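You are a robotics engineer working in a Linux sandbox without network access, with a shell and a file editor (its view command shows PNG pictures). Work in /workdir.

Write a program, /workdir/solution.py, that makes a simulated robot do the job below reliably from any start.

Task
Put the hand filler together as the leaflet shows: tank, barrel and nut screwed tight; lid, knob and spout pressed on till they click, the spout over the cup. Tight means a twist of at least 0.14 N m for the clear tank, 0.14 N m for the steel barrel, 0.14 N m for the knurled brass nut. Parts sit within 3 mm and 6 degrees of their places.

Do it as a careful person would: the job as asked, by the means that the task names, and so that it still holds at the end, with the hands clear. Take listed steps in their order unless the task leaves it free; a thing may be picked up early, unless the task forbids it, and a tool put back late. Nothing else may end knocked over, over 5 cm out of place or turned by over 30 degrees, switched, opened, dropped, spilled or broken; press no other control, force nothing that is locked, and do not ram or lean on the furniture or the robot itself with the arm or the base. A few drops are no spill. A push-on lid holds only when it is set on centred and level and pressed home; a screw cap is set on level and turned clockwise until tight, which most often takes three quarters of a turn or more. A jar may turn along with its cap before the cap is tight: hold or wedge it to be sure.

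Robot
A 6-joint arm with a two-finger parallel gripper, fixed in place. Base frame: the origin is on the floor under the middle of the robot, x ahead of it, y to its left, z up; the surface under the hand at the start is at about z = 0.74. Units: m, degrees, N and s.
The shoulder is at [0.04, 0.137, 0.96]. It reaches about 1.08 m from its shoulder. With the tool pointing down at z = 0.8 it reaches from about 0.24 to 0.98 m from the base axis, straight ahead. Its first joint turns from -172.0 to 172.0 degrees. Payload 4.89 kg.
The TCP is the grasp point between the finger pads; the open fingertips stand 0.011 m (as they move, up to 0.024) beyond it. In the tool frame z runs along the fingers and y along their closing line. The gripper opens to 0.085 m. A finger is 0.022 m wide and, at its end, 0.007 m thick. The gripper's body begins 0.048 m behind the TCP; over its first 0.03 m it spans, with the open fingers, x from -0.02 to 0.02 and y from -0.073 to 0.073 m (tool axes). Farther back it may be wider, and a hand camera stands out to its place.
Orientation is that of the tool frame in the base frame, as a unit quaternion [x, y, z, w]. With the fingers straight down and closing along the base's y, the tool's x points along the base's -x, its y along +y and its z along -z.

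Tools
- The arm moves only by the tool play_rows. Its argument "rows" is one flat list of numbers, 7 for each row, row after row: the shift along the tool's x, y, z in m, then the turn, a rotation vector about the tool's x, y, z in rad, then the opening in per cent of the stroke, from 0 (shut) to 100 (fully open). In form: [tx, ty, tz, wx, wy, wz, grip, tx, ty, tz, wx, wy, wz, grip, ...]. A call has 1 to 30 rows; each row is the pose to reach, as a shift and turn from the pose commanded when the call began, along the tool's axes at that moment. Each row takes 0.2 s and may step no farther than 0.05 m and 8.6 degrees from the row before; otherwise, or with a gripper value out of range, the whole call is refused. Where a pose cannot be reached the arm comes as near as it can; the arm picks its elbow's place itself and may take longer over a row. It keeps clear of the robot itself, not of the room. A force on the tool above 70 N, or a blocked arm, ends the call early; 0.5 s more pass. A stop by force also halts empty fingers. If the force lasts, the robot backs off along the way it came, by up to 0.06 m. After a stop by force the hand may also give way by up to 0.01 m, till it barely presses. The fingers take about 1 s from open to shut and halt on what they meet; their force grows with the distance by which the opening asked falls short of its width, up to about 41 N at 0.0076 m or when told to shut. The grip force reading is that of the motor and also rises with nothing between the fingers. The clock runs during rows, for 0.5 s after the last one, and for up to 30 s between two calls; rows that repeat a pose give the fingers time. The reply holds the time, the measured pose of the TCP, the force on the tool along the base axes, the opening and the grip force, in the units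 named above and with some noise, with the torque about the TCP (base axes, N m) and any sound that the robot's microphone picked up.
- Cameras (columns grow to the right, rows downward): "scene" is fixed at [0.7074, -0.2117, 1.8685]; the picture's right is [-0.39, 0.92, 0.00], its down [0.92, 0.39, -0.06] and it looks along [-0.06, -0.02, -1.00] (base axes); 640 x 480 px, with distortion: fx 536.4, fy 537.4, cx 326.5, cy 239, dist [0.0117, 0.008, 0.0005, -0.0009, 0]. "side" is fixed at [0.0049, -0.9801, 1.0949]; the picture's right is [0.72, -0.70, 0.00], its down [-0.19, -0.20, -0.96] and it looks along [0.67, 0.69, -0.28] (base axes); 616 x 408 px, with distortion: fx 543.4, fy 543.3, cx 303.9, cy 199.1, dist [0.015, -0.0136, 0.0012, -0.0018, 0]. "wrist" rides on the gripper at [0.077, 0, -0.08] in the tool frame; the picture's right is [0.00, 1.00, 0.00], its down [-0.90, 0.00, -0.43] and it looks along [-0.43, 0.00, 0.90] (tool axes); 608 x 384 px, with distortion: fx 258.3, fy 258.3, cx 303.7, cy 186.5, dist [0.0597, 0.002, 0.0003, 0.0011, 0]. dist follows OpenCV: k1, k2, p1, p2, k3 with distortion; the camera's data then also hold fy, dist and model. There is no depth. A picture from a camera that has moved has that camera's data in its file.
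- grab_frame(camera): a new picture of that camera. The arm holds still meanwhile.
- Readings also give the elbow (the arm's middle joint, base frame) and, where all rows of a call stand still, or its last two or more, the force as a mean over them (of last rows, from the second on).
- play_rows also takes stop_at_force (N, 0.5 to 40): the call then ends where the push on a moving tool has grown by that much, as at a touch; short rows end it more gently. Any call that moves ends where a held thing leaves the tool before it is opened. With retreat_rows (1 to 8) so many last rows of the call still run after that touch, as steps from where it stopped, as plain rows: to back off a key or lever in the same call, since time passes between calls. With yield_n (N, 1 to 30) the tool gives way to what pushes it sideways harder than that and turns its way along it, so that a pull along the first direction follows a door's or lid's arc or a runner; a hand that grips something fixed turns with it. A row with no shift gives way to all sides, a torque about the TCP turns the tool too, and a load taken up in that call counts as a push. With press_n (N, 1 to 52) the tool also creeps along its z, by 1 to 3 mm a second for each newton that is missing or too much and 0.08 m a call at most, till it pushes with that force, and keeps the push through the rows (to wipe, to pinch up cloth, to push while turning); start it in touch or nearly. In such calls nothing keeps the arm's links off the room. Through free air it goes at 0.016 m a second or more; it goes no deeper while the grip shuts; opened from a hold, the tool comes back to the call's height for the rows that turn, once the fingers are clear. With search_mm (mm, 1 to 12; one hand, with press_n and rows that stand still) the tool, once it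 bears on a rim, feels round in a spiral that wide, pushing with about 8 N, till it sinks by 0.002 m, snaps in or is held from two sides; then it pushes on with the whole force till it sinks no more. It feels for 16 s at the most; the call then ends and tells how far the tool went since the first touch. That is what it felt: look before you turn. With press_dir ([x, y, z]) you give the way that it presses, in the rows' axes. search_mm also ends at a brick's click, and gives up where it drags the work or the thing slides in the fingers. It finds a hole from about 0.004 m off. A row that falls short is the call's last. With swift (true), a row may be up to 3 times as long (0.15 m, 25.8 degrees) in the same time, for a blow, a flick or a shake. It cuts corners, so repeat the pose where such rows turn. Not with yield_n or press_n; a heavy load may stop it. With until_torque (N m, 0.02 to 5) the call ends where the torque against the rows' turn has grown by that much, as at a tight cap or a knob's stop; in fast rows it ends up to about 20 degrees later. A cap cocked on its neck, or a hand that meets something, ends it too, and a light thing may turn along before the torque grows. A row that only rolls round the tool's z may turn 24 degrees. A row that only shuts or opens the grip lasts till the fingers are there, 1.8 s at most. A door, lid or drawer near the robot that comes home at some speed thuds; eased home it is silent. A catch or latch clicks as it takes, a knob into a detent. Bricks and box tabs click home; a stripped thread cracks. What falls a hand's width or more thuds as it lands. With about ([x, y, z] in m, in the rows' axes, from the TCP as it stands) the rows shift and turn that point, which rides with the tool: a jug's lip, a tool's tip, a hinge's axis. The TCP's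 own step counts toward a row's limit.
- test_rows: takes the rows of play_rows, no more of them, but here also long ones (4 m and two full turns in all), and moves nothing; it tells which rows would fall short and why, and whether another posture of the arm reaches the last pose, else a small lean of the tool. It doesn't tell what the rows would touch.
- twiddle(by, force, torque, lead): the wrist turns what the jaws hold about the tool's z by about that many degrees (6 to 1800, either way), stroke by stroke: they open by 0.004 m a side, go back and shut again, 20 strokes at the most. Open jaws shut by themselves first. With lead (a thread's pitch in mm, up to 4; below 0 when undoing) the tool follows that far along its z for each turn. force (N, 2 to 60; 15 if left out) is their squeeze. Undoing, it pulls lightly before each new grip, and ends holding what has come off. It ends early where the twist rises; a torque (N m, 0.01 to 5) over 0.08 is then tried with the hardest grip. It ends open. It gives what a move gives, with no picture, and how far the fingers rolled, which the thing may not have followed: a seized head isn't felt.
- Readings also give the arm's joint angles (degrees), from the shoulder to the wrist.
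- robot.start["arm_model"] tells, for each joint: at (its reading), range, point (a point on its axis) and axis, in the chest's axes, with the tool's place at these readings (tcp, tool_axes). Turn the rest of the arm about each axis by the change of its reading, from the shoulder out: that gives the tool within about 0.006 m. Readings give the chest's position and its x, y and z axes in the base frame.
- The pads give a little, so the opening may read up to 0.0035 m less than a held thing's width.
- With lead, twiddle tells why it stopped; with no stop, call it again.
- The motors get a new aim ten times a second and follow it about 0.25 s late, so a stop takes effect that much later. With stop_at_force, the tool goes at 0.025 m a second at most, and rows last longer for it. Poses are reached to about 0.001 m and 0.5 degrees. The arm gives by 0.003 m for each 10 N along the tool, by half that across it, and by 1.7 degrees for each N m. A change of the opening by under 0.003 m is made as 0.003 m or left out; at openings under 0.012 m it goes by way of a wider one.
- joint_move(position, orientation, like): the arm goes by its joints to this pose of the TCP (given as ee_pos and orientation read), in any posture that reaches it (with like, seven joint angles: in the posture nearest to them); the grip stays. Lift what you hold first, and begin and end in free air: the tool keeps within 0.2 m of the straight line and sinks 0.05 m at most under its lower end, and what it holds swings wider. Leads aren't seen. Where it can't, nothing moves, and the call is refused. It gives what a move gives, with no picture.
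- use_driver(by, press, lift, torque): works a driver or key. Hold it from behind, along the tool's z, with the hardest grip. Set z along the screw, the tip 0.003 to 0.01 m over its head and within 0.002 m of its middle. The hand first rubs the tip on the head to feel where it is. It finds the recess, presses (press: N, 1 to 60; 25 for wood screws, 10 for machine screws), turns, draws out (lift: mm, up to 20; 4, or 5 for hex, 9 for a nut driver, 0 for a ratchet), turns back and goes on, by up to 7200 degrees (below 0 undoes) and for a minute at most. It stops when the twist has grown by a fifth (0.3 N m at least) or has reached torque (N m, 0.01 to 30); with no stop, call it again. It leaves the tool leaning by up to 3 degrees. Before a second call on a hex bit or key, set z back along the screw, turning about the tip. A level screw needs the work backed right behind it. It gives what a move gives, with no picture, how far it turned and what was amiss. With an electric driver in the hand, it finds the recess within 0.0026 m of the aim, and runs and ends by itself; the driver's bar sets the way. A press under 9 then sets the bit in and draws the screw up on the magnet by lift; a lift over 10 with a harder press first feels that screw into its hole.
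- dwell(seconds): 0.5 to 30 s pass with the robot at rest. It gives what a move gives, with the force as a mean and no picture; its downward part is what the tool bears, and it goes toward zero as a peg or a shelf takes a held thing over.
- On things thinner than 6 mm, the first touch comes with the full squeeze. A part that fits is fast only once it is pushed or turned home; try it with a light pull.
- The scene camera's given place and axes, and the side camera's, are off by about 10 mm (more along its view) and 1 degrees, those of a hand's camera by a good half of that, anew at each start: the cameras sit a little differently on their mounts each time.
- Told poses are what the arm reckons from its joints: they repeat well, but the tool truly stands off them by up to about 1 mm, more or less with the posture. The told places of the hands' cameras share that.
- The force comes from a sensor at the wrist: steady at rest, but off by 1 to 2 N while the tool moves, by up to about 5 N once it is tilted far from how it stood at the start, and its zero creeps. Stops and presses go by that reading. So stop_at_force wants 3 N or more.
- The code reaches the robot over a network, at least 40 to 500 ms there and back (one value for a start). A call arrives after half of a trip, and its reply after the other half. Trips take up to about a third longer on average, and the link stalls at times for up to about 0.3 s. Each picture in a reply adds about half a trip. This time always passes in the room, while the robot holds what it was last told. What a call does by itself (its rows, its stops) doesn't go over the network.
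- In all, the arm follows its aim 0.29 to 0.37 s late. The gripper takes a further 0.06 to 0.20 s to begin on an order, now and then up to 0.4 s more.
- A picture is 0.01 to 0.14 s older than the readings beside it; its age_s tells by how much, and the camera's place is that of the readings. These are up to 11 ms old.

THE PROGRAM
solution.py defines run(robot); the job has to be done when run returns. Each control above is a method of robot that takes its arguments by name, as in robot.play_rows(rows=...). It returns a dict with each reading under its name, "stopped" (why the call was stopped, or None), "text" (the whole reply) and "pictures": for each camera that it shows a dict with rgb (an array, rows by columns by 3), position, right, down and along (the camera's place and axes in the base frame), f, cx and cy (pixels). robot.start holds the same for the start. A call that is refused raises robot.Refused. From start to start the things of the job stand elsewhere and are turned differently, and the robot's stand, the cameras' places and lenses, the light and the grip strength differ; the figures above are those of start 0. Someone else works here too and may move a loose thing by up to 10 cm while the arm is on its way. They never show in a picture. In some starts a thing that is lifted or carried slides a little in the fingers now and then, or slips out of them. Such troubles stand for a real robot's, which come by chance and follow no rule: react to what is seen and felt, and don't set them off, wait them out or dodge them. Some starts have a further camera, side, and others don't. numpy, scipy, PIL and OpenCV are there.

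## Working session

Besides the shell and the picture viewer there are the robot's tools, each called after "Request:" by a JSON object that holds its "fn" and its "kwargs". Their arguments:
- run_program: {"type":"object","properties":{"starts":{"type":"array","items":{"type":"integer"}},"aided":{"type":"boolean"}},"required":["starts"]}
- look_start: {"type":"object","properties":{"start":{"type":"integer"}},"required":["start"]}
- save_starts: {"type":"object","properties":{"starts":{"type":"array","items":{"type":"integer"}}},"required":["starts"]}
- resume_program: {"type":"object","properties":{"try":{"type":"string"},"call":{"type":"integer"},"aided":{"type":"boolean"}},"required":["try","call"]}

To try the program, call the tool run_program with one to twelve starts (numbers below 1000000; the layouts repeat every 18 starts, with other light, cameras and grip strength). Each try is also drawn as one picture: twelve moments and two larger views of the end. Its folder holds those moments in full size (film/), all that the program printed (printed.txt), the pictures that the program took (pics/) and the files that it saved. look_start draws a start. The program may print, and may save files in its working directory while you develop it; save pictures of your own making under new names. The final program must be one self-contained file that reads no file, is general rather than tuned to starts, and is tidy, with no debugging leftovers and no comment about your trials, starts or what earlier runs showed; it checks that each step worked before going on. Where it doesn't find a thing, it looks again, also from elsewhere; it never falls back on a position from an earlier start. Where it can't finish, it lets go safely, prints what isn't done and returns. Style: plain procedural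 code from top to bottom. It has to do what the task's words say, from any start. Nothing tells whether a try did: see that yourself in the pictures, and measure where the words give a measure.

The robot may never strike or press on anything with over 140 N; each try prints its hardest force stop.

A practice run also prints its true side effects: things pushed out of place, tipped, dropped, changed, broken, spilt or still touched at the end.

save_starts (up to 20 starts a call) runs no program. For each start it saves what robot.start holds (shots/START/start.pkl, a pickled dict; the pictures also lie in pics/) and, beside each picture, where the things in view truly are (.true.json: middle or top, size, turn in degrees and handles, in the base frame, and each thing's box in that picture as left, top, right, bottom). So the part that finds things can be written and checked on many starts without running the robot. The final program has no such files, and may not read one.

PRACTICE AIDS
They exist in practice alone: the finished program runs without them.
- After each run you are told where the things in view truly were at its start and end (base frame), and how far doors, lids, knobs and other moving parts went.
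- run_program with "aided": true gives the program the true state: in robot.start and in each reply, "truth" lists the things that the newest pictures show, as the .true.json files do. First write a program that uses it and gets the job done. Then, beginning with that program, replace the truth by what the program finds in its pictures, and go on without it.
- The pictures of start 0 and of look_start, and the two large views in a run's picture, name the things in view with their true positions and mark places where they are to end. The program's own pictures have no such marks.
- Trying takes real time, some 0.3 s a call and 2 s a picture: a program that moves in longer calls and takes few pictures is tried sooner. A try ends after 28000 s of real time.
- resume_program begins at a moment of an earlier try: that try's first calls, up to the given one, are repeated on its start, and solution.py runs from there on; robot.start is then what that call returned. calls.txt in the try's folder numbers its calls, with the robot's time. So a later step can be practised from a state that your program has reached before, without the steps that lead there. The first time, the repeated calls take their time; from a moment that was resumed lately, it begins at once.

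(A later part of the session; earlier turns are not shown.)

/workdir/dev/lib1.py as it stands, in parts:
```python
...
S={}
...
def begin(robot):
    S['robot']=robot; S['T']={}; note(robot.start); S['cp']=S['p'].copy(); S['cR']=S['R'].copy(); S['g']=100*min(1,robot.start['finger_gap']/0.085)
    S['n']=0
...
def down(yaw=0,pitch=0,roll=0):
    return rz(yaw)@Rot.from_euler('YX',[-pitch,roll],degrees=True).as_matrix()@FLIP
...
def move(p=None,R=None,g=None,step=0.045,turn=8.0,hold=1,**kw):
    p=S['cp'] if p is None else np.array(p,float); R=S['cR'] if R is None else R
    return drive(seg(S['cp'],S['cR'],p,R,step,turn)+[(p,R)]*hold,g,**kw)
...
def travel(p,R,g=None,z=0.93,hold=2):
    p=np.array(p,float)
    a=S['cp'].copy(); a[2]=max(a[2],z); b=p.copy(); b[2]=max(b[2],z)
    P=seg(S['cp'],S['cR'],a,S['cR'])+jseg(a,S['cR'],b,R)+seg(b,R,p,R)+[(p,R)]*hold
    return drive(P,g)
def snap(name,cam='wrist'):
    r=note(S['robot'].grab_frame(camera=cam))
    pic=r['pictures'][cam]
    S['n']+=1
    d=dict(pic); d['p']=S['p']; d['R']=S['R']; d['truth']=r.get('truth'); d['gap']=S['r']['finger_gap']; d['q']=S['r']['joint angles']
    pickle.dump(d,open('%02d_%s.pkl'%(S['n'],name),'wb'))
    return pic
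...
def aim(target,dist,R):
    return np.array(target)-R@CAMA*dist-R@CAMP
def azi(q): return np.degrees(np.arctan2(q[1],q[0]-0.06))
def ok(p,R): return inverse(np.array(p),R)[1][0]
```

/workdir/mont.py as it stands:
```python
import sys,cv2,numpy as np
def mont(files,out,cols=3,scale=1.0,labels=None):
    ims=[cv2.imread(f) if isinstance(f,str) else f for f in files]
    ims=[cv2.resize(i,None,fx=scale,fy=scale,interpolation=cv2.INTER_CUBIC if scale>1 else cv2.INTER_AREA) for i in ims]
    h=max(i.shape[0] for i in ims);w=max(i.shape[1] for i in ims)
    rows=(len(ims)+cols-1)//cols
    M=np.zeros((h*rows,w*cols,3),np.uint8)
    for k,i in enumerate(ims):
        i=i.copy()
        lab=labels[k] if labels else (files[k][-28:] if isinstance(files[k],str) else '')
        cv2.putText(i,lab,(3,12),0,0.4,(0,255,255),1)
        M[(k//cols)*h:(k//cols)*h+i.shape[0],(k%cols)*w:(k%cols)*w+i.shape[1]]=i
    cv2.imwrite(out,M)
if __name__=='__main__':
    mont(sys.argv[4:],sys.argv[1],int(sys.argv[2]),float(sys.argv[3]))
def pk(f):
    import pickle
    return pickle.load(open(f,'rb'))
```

View /workdir/v/a.png

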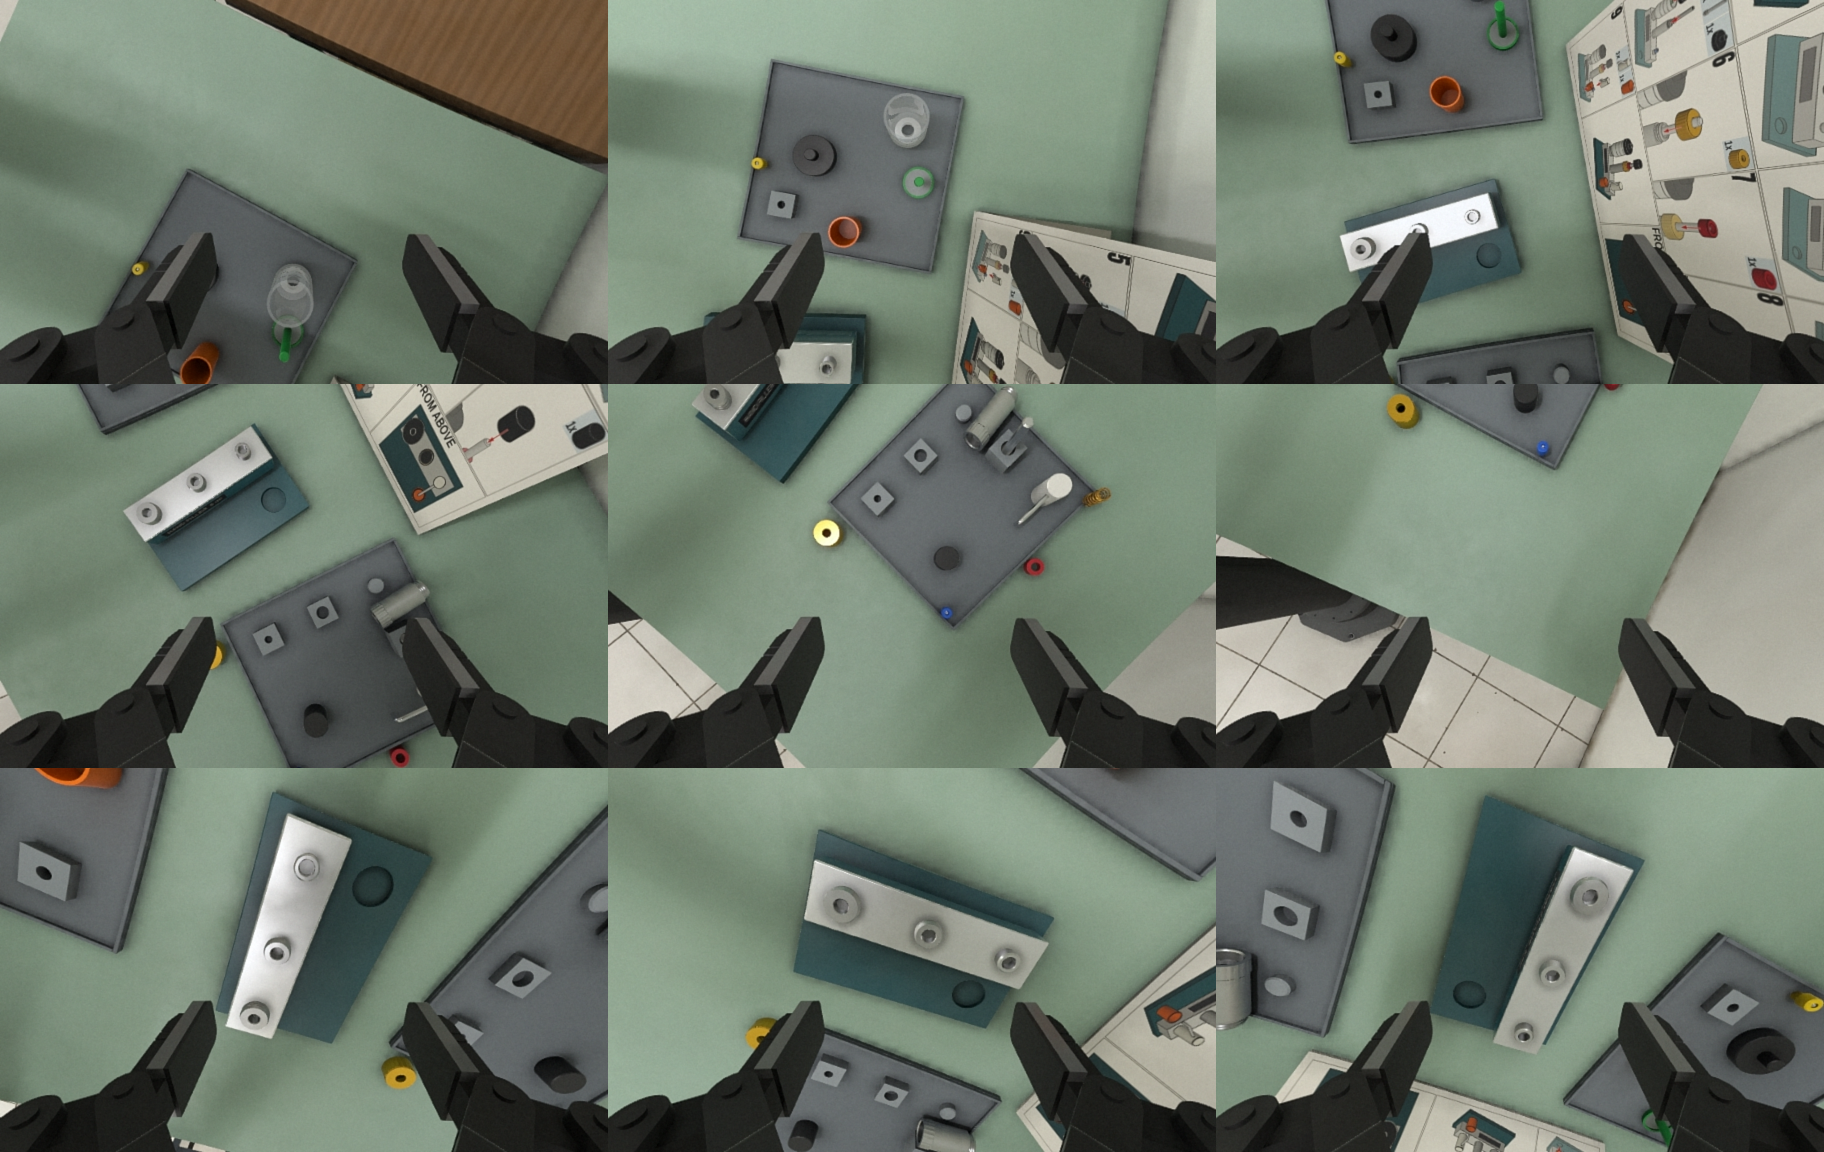

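View /workdir/v/b.png

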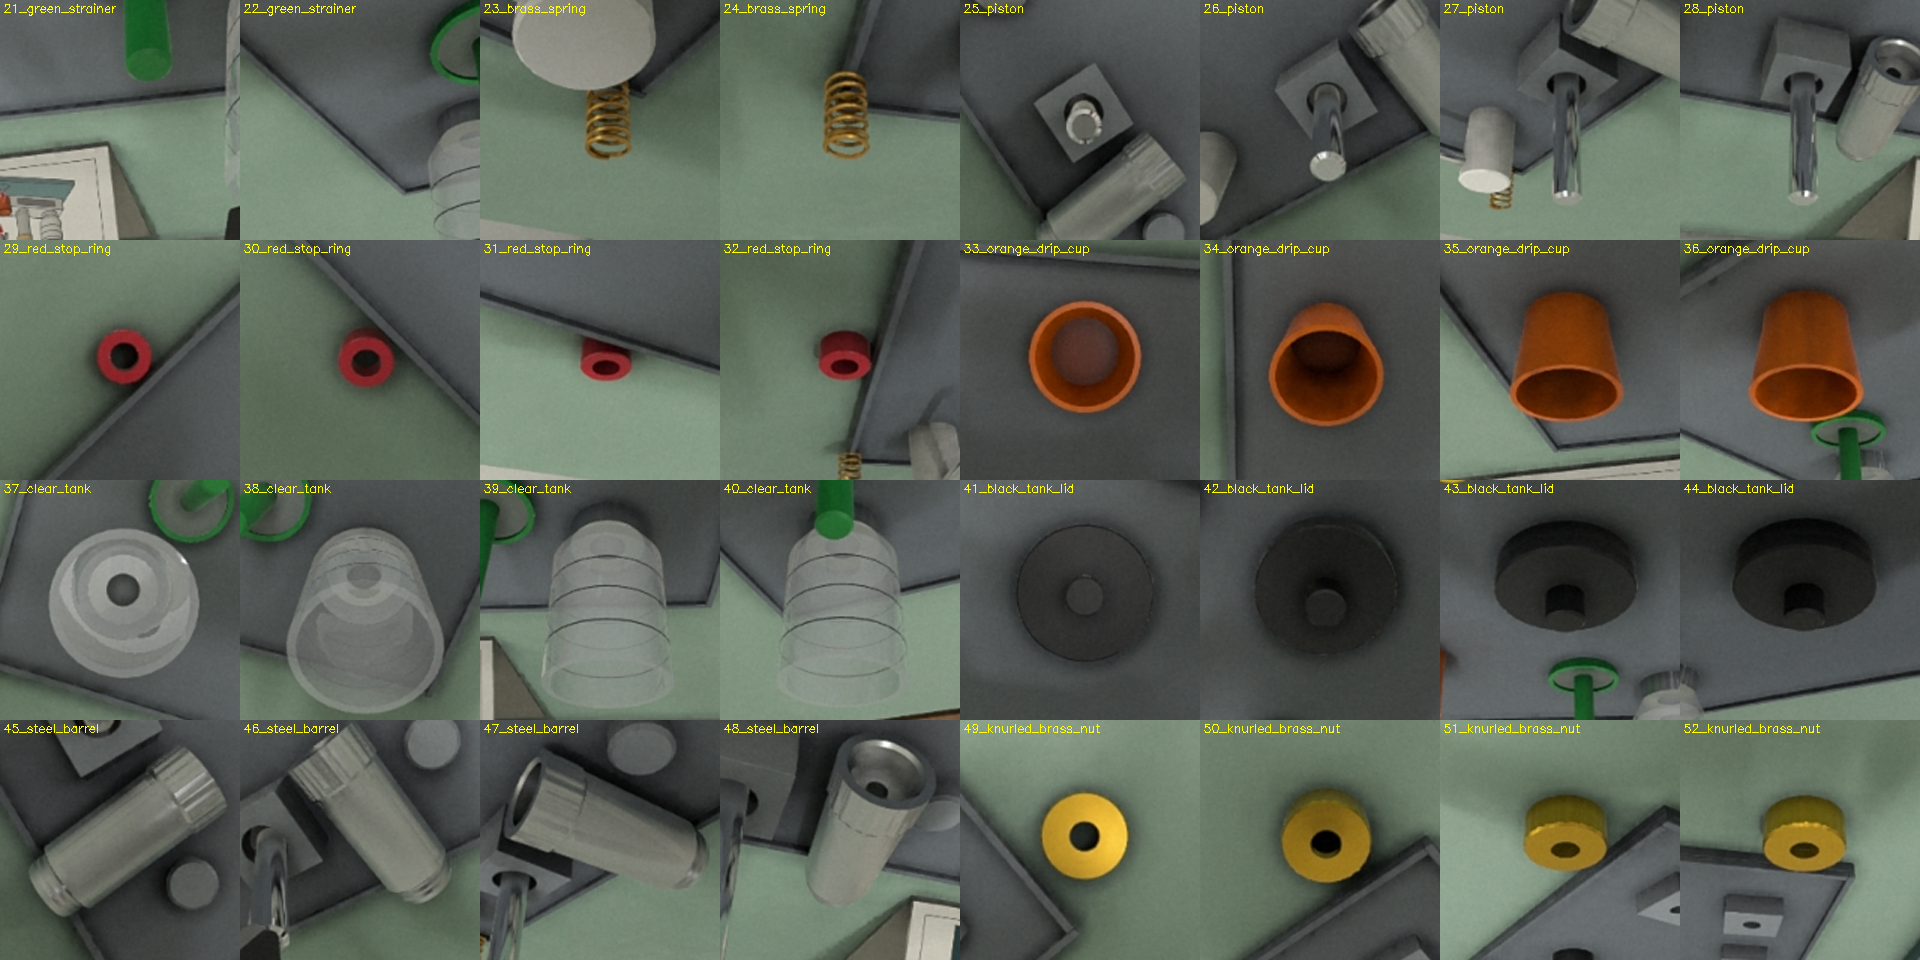

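```bash
cd /workdir; cat > dev/vis.py <<'E'
import numpy as np, cv2
from scipy.spatial.transform import Rotation as Rot
TABLE=0.74
def unit(v): return v/np.maximum(np.linalg.norm(v,axis=-1,keepdims=True),1e-12)
def turn(w): return cv2.Rodrigues(np.asarray(w,float))[0]
def rz(a): return turn([0,0,np.radians(a)])
def pose(p=(0,0,0),R=np.eye(3)):
    T=np.eye(4); T[:3,:3]=R; T[:3,3]=p; return T
def put(T,X): return X@T[:3,:3].T+T[:3,3]
def inv(T): return pose(-T[:3,:3].T@T[:3,3],T[:3,:3].T)
def nudge(d): return pose(d[:3],turn(d[3:6]))
def along(axis):
    a=unit(np.asarray(axis,float)); c=np.cross([0,0,1.],a); s=np.linalg.norm(c)
    return turn(c/s*np.arctan2(s,a[2])) if s>1e-9 else np.diag([1,np.sign(a[2]),np.sign(a[2])])
def lathe(profile,at=(0,0,0),axis=(0,0,1),rings=None,clear=False,sides=True):
    profile=np.array(profile,float)/1000
    rings=profile[profile[:,0]>0] if rings is None else np.array(rings,float).reshape(-1,2)/1000
    X,D,K=[np.zeros((0,3))],[np.zeros((0,3))],[np.zeros(0,int)]
    for k,(r,z) in enumerate(rings):
        a=np.linspace(0,2*np.pi,int(np.clip(r*2*np.pi/0.0015,24,72)),endpoint=False)+k
        X.append(np.c_[r*np.cos(a),r*np.sin(a),0*a+z]); D.append(np.c_[-np.sin(a),np.cos(a),0*a]); K.append(0*a.astype(int)+k)
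    return dict(T=pose(np.array(at)/1000,along(axis)),profile=profile,X=np.vstack(X),D=np.vstack(D),K=np.concatenate(K),clear=clear,sides=sides,rings=rings)
def block(x0,x1,y0,y1,z0,z1,step=3.0,floor=True):
    lo,hi=np.array([x0,y0,z0])/1000,np.array([x1,y1,z1])/1000; half=(hi-lo)/2
    X,D,K=[],[],[]
    for k in range(3):
        t=np.linspace(-1,1,max(3,int(half[k]*2000/step))+2)[1:-1]
        for j,(a,b) in enumerate(((-1,-1),(-1,1),(1,-1),(1,1))):
            x=np.roll(np.c_[t,0*t+a,0*t+b],k,axis=1)
            if floor or x[0,2]>-1:
                X.append(x*half); D.append(0*x+np.eye(3)[k]); K.append(np.full(len(t),4*k+j))
    return dict(T=pose((lo+hi)/2),half=half,X=np.vstack(X),D=np.vstack(D),K=np.concatenate(K),clear=False)
def hidden(solid,X,eye,margin=0.0008):
    T=inv(solid['T']); a=put(T,X); d=unit(put(T,eye)-a)
    if 'half' in solid:
        d=np.where(np.abs(d)<1e-9,1e-9,d); h=solid['half']-1e-4
        t0,t1=(-h-a)/d,(h-a)/d
        return np.maximum(np.minimum(t0,t1).max(1),0)<np.maximum(t0,t1).min(1)
    (r0,z0),(r1,z1)=solid['profile'][:-1].T,solid['profile'][1:].T
    dz=np.where(np.abs(z1-z0)<1e-6,1e-6,z1-z0); k=(r1-r0)/dz
    u=r0+k*(a[:,2:]-z0); v=k*d[:,2:]
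    A=d[:,:1]**2+d[:,1:2]**2-v*v; B=a[:,:1]*d[:,:1]+a[:,1:2]*d[:,1:2]-u*v; C=a[:,:1]**2+a[:,1:2]**2-u*u
    disc=B*B-A*C; root=np.sqrt(np.maximum(disc,0)); A=np.where(np.abs(A)<1e-12,1e-12,A)
    hit=np.zeros(len(X),bool)
    for t in ((-B-root)/A,(-B+root)/A):
        s=(a[:,2:]+t*d[:,2:]-z0)/dz
        hit|=((disc>0)&(t>margin)&(s>=0)&(s<=1)).any(1)
    return hit
def outline(body,eye,ids=False):
    Xs,Ds,Ks=[],[],[]
    for j,s in enumerate(body):
        X,D,K=[s['X']],[s['D']],[s['K']]
        if s.get('sides'):
            e=put(inv(s['T']),eye); rho=max(np.hypot(e[0],e[1]),1e-9)
            for i,((r0,z0),(r1,z1)) in enumerate(zip(s['profile'][:-1],s['profile'][1:])):
                if z1-z0<0.002: continue
                c=(r0+(r1-r0)/(z1-z0)*(e[2]-z0))/rho
                if abs(c)<0.97:
                    t=np.linspace(0,1,int((z1-z0)/0.0015)+3)[1:-1,None]
                    for a in np.arctan2(e[1],e[0])+np.arccos(c)*np.array([-1,1]):
                        u=np.array([r0*np.cos(a),r0*np.sin(a),z0]); v=np.array([r1*np.cos(a),r1*np.sin(a),z1])
                        X.append(u+t*(v-u)); D.append(0*t+unit(v-u)); K.append(np.full(len(t),50+i))
        Xs.append(put(s['T'],np.vstack(X))); Ds.append(np.vstack(D)@s['T'][:3,:3].T); Ks.append(np.concatenate(K)+100*j)
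    X,D,K=np.vstack(Xs),np.vstack(Ds),np.concatenate(Ks)
    seen=np.ones(len(X),bool)
    for s in body:
        if not s['clear']: seen&=~hidden(s,X,eye)
    return (X[seen],D[seen],K[seen]) if ids else (X[seen],D[seen])
def project(view,Xc):
    z=np.maximum(Xc[...,2],1e-3); x,y=Xc[...,0]/z,Xc[...,1]/z
    k1,k2,p1,p2,k3=view['dist']; r=np.minimum(x*x+y*y,4); g=1+r*(k1+r*(k2+r*k3))
    return np.stack([view['f']*(x*g+2*p1*x*y+p2*(r+2*x*x))+view['cx'],view['fy']*(y*g+p1*(r+2*y*y)+2*p2*x*y)+view['cy']],-1)
def sample(img,uv):
    shape=uv.shape[:-1]; flat=uv.reshape(-1,2).astype(np.float32); n=len(flat)
    flat=np.vstack([flat,np.zeros((1024-n%1024,2),np.float32)]).reshape(-1,1024,2)
    out=cv2.remap(img,flat,None,cv2.INTER_LINEAR,borderValue=0)
    return out.reshape(-1,*img.shape[2:])[:n].reshape(*shape,*img.shape[2:])
def make_view(pic):
    v={k:pic[k] for k in ('f','fy','cx','cy','dist','rgb')}
    v['told']=pose(pic['position'],Rot.from_matrix(np.c_[pic['right'],pic['down'],pic['along']]).as_matrix())
    v['img']=cv2.GaussianBlur(pic['rgb'].astype(np.float32),(0,0),0.6)
    v['free']=np.zeros(pic['rgb'].shape[:2],np.float32); v['free'][3:-3,3:-3]=1
    return v
def edges(view,uv,n,reach):
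    s=np.arange(-reach-1,reach+1.01,0.5); t=n[:,::-1]*[1,-1]
    P=uv[:,None]+n[:,None]*s[:,None]
    prof=sum(sample(view['img'],P+k*t[:,None]) for k in (-1,0,1))/3
    g=np.linalg.norm(prof[:,2:]-prof[:,:-2],axis=2)/(prof[:,1:-1].mean(2)+40)
    a,b,c=g[:,:-2],g[:,1:-1],g[:,2:]; s=s[2:-2]
    merit=np.where((b>=a)&(b>c),b/(b+0.15)*np.exp(-(s/reach)**2),0)
    i=np.arange(len(uv)); k=merit.argmax(1); a,b,c=a[i,k],b[i,k],c[i,k]
    off=s[k]+0.25*(a-c)/np.minimum(a-2*b+c,-1e-9)*(merit[i,k]>0)
    return off,np.where(merit[i,k]>0,b*b/(b*b+0.08**2),0)
def match(view,body,C,reach,ids=False):
    X,D,K=outline(body,inv(C)[:3,3],True)
    uv=project(view,put(C,X)); d=project(view,put(C,X+1e-4*D))-uv
    size=np.linalg.norm(d,axis=1)*put(C,X)[:,2]/(1e-4*view['f'])
    keep=(sample(view['free'],uv)>0.99)&(size>0.15)
    X,uv,n=X[keep],uv[keep],unit(d[keep])[:,::-1]*[1,-1]
    off,w=edges(view,uv,n,reach)
    return (X,uv+n*off[:,None],n,w*np.minimum(size[keep],1))+((K[keep],) if ids else ())
def fit(items,x,sigma,reaches=(6,4,3,2,1.5,1.5)):
    """items: (view, body, function of the parameters -> body-to-camera pose)"""
    x=np.array(x,float); x0=x.copy(); sigma=np.array(sigma,float)
    for reach in reaches:
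        found=[match(v,b,f(x),reach) for v,b,f in items]
        def residual(y): return np.concatenate([((project(v,put(f(y),X))-e)*n).sum(1) for (v,b,f),(X,e,n,w) in zip(items,found)])
        w0=np.concatenate([m[3] for m in found]); r=residual(x)
        J=np.stack([(residual(x+d)-r)/1e-5 for d in np.eye(len(x))*1e-5],1); step=np.zeros(len(x))
        for k in range(4):
            w=w0/(1+((r+J@step)/(0.2*reach+(3-k)*0.1*reach))**2)**2/4
            H=J.T@(J*w[:,None])+np.diag(sigma**-2.)
            step=-np.linalg.solve(H,J.T@(w*r)+(x-x0)/sigma**2)
        x=x+step
    r=residual(x)
    return x,float(np.mean(w0/(1+(r/0.6)**2))) if len(r) else 0.,np.linalg.inv(H)
E
cat > dev/dv.py <<'E'
import sys,glob,pickle; sys.path[:0]=['/workdir','/workdir/dev']
from vis import *
from mont import mont,pk
np.set_printoptions(precision=4,suppress=True,linewidth=200)
def load(f):
    d=pk(f); v=make_view(d); v['truth']={t['name']:t for t in d.get('truth') or []}; v['tool']=pose(d['p'],d['R']); v['gap']=d['gap']; v['name']=f
    m=np.array([[0,384],[0,305],[120,295],[175,220],[228,220],[228,290],[205,384],[410,384],[395,290],[395,220],[450,220],[500,295],[608,305],[608,384]])
    cv2.fillPoly(v['free'],[m],0)
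    return v
def draw(v,body,C,scale=4,pad=12,box=None,col=(255,0,255)):
    X,D=outline(body,inv(C)[:3,3]); uv=project(v,put(C,X))
    if box is None: box=(*np.maximum(uv.min(0)-pad,0).astype(int),*np.minimum(uv.max(0)+pad,v['rgb'].shape[1::-1]).astype(int))
    x0,y0,x1,y1=box
    im=v['rgb'][y0:y1,x0:x1,::-1]; im=np.clip(im*(min(2.0,230/np.percentile(im,99))),0,255).astype(np.uint8)
    if scale>20: scale=scale/max(im.shape[:2])
    im=cv2.resize(im,None,fx=scale,fy=scale,interpolation=cv2.INTER_CUBIC)
    for u in (uv-[x0,y0]+0.5)*scale-0.5: cv2.circle(im,tuple((u*16).astype(int).tolist()),12,col,-1,cv2.LINE_AA,4)
    return im
def geom(items,reach=2.0):
    """per feature corrections (mm)"""
    A={}
    for v,body,C in items:
        X,e,n,w,K=match(v,body,C,reach,True)
        r=((project(v,put(C,X))-e)*n).sum(1)
        for k in np.unique(K):
            s=body[k//100]; m=K==k; Xl=put(inv(s['T']),X[m])
            if 'half' in s: ax=(k%100)//4; dirs=[0*Xl+np.eye(3)[(ax+1)%3],0*Xl+np.eye(3)[(ax+2)%3]]
            else: dirs=[unit(Xl*[1,1,0]),0*Xl+[0,0,1]]
            J=np.stack([((project(v,put(C,X[m]+1e-4*d@s['T'][:3,:3].T))-e[m])*n[m]).sum(1)-r[m] for d in dirs],1)*10
            A.setdefault(k,[]).append((J,r[m],w[m],X[m].mean(0)))
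    for k in sorted(A):
        J,r,w=[np.concatenate([a[i] for a in A[k]]) for i in range(3)]; d=np.zeros(2)
        for it in range(6):
            ww=w/(1+((r+J@d)/0.6)**2); H=J.T@(J*ww[:,None])+np.eye(2)*1; d=-np.linalg.solve(H,J.T@(ww*r))
        s=body[k//100]; kk=k%100
        if 'half' in s: lab='edge along %s at %s d(%s,%s)'%('xyz'[kk//4],np.round(A[k][0][3]*1000,1),'xyz'[(kk//4+1)%3],'xyz'[(kk//4+2)%3])
        elif kk>=50: lab='side %s-%s'%(s['profile'][kk-50]*1000,s['profile'][kk-49]*1000)
        else: lab='ring %s'%(s['rings'][kk]*1000)
        print('  ',k,lab,'n',len(r),'w %.2f'%ww.mean(),'d',np.round(d,2),'sd',np.round(0.5*np.sqrt(np.diag(np.linalg.inv(H))),2))
E
cat > t1.py <<'E'
from dev.dv import *
V=[load(f) for f in sorted(glob.glob('runs/006_start10/*foot.pkl'))]
def port(x,r,h=10,b=5): return lathe([(r,0),(r,h),(b,h),(b,0)],at=(x,30,42),rings=[(r,h),(b,h),(r,0)])
FOOT=[block(-110,110,-70,70,0,12),block(-100,100,5,55,12,42),port(-75,14),port(0,12),port(75,10),lathe([(17,0),(17,0.01)],at=(75,-35,12),rings=[(17,0)],clear=True)]
F=pose([0.584,-0.194,0.74],rz(5))
mont([draw(v,FOOT,inv(v['told'])@F,3) for v in V],'v/a.png',2)
E
python3 t1.py
```

```text
(no output)
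```

View /workdir/v/a.png

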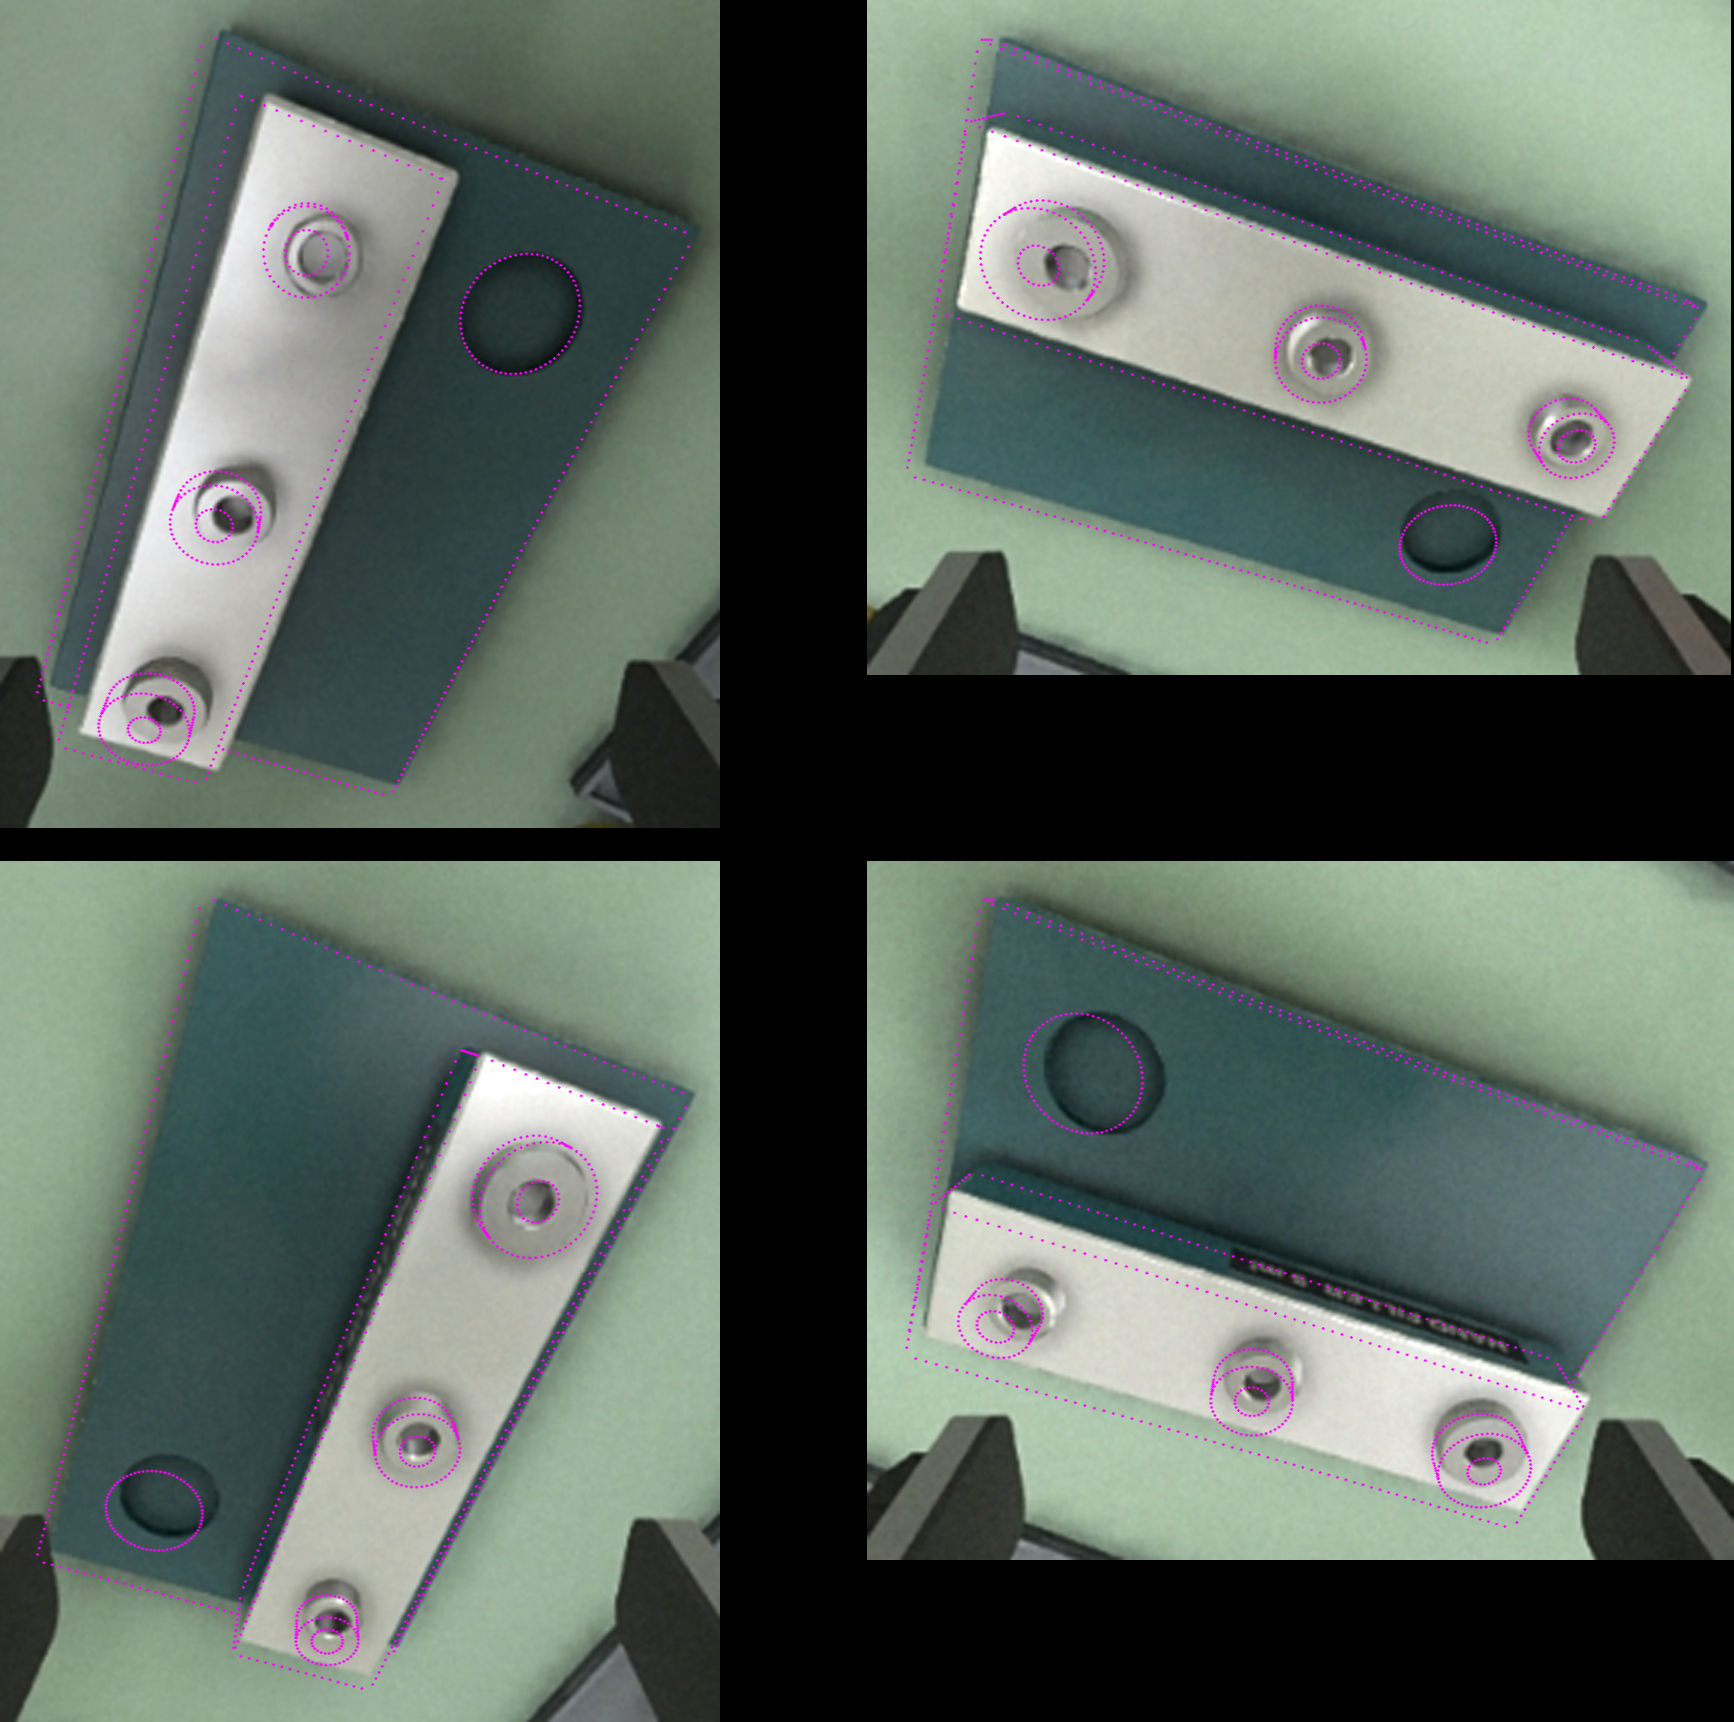

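```bash
cd /workdir; cat > t1.py <<'E'
from dev.dv import *
import time
V=[load(f) for f in sorted(glob.glob('runs/006_start10/*foot.pkl'))+sorted(glob.glob('runs/006_start10/0[34]*.pkl'))]
def port(x,r,h=10,b=5): return lathe([(r,0),(r,h),(b,h),(b,0)],at=(x,28,42),rings=[(r,h),(b,h),(r,0)])
FOOT=[block(-110,110,-70,70,0,12),block(-100,100,4,52,12,42),port(-72,13),port(0,10),port(72,9,b=6),lathe([(17,0),(17,0.01)],at=(72,-34,12),rings=[(17,0)],clear=True)]
F=pose([0.584,-0.194,0.74],rz(5))
def cf(v): return lambda x: nudge(x[:6])@inv(v['told'])@F@nudge([x[6],x[7],x[9],0,0,x[8]])
t=time.time()
x,sc,cov=fit([(v,FOOT,cf(v)) for v in V],np.zeros(10),[.006]*3+[.01]*3+[.01,.01,.05,0.0005],(12,10,8,6,4,3,2,2))
print(x,sc,np.sqrt(np.diag(cov)),time.time()-t)
geom([(v,FOOT,cf(v)(x)) for v in V],3)
mont([draw(v,FOOT,cf(v)(x),3) for v in V[:4]],'v/a.png',2)
E
python3 t1.py
```

```text
[ 0.0021 -0.0054  0.0034 -0.0094  0.0044  0.0039  0.0004  0.0002  0.0022 -0.0001] 0.4468540029902022 [0.0004 0.0005 0.0005 0.0017 0.0014 0.0017 0.0001 0.0001 0.0022 0.0005] 0.4241979122161865
   0 edge along x at [  0. -70.   0.] d(y,z) n 146 w 0.42 d [ 0.1  -0.74] sd [0.09 0.47]
   1 edge along x at [  0. -70.  12.] d(y,z) n 392 w 0.51 d [-0.07 -0.01] sd [0.05 0.12]
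   2 edge along x at [ 0. 70.  0.] d(y,z) n 73 w 0.61 d [-1.19  0.11] sd [0.08 0.5 ]
   3 edge along x at [14.9 70.  12. ] d(y,z) n 355 w 0.65 d [ 0.05 -0.82] sd [0.04 0.13]
   5 edge along y at [110.   0.   0.] d(z,x) n 46 w 0.58 d [ 0.1  -1.19] sd [0.5  0.14]
   6 edge along y at [-110.   -34.3   12. ] d(z,x) n 175 w 0.43 d [-0.1   0.35] sd [0.21 0.08]
   7 edge along y at [110.   0.  12.] d(z,x) n 225 w 0.46 d [-0.24 -0.  ] sd [0.18 0.06]
   8 edge along z at [-110.  -70.    6.] d(x,y) n 8 w 0.41 d [-0.01 -0.13] sd [0.48 0.27]
   9 edge along z at [-110.   70.    6.] d(x,y) n 4 w 0.24 d [ 0.11 -0.36] sd [0.49 0.32]
   10 edge along z at [110. -70.   6.] d(x,y) n 12 w 0.21 d [-0.12  0.2 ] sd [0.4  0.32]
   11 edge along z at [110.  70.   6.] d(x,y) n 4 w 0.46 d [-0.06 -0.4 ] sd [0.5  0.28]
   100 edge along x at [ 0.  4. 12.] d(y,z) n 198 w 0.45 d [-0.22  0.82] sd [0.13 0.35]
   101 edge along x at [ 0.  4. 42.] d(y,z) n 352 w 0.82 d [-1.21  0.02] sd [0.03 0.08]
   102 edge along x at [ 0. 52. 12.] d(y,z) n 66 w 0.58 d [ 0.24 -0.04] sd [0.11 0.49]
   103 edge along x at [ 9. 52. 42.] d(y,z) n 388 w 0.77 d [ 0.39 -0.49] sd [0.03 0.09]
   105 edge along y at [100.  28.  12.] d(z,x) n 16 w 0.18 d [ 0.12 -1.01] sd [0.5  0.32]
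   106 edge along y at [-100.    26.6   42. ] d(z,x) n 87 w 0.81 d [-0.23  0.57] sd [0.17 0.08]
   107 edge along y at [100.  28.  42.] d(z,x) n 96 w 0.74 d [-0.51  0.04] sd [0.17 0.07]
   108 edge along z at [-100.    4.   27.] d(x,y) n 26 w 0.18 d [ 0.32 -0.07] sd [0.29 0.37]
   109 edge along z at [-100.   52.   27.] d(x,y) n 12 w 0.10 d [ 0.4 -0.2] sd [0.39 0.36]
   110 edge along z at [100.    4.   39.3] d(x,y) n 41 w 0.18 d [-0.02  0.47] sd [0.26 0.28]
   111 edge along z at [100.  52.  27.] d(x,y) n 10 w 0.24 d [0.02 0.06] sd [0.48 0.27]
   200 ring [13. 10.] n 309 w 0.43 d [-0.01  0.55] sd [0.04 0.09]
   201 ring [ 5. 10.] n 144 w 0.69 d [0.34 0.13] sd [0.05 0.11]
   202 ring [13.  0.] n 138 w 0.70 d [0.12 0.49] sd [0.09 0.22]
   250 side [13.  0.]-[13. 10.] n 77 w 0.33 d [0.77 0.  ] sd [0.1 0.5]
   300 ring [10. 10.] n 205 w 0.41 d [0.22 0.83] sd [0.05 0.14]
   301 ring [ 5. 10.] n 120 w 0.68 d [0.35 0.25] sd [0.05 0.14]
   302 ring [10.  0.] n 98 w 0.47 d [0.55 0.37] sd [0.13 0.34]
   350 side [10.  0.]-[10. 10.] n 70 w 0.20 d [-0.21 -0.  ] sd [0.12 0.5 ]
   400 ring [ 9. 10.] n 222 w 0.37 d [ 0.19 -0.7 ] sd [0.05 0.13]
   401 ring [ 6. 10.] n 150 w 0.56 d [-0.26 -0.14] sd [0.05 0.13]
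   402 ring [9. 0.] n 103 w 0.67 d [0.13 0.36] sd [0.09 0.24]
   450 side [9. 0.]-[ 9. 10.] n 70 w 0.20 d [ 0.29 -0.  ] sd [0.13 0.5 ]
   500 ring [17.  0.] n 426 w 0.69 d [0.72 0.16] sd [0.03 0.1 ]
```

```bash
cd /workdir; cat dev/kin.py dev/lib1.py > solution.py; cat >> solution.py <<'E'
def run(robot):
    begin(robot)
    T=S['T']
    f=T['filler foot']; c=np.array(f['centre']); az=azi(c)
    for da in (35,20,5,-10,-25,-40,-55):
        a=az+da; R=down(a-90,-25.5); p=aim([0.06+0.67*np.cos(np.radians(a)),0.67*np.sin(np.radians(a)),0.74],0.38,R)
        travel(p,R,hold=1); snap('survey')
    c=np.array(T['filler foot']['centre'])
    for dy,pit,d in ((-110,0,0.24),(-35,10,0.19),(35,-20,0.26),(110,0,0.19)):
        R=down(az+dy,pit); p=aim(c,d,R); travel(p,R,z=0.88); snap('foot')
    for n in ['yellow valve','black tank lid','orange drip cup','green strainer','clear tank','steel barrel','piston','brass spring','white spout','red stop ring','blue valve','knurled brass nut','black palm knob']:
        k=0
        for pit,dy in ((0,0),(0,90),(25,-25),(25,25),(40,-15),(40,15)):
            t=T[n]; q=np.array(t['centre']); yaw=azi(q)
            R=down(yaw+dy,pit); p=aim(q,0.17,R)
            while p[2]<max(t['foot_top_z'][1],0.82)+0.025: p=p-R@CAMA*0.005
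            if not ok(p,R) or not ok([p[0],p[1],max(p[2],0.9)],R) or k==2: continue
            travel(p,R,z=0.9 if k==0 else 0.86,hold=1); k+=1
            snap(n.replace(' ','_'))
    move(S['cp']+[0,0,0.05])
E
```

```text
(no output)
```

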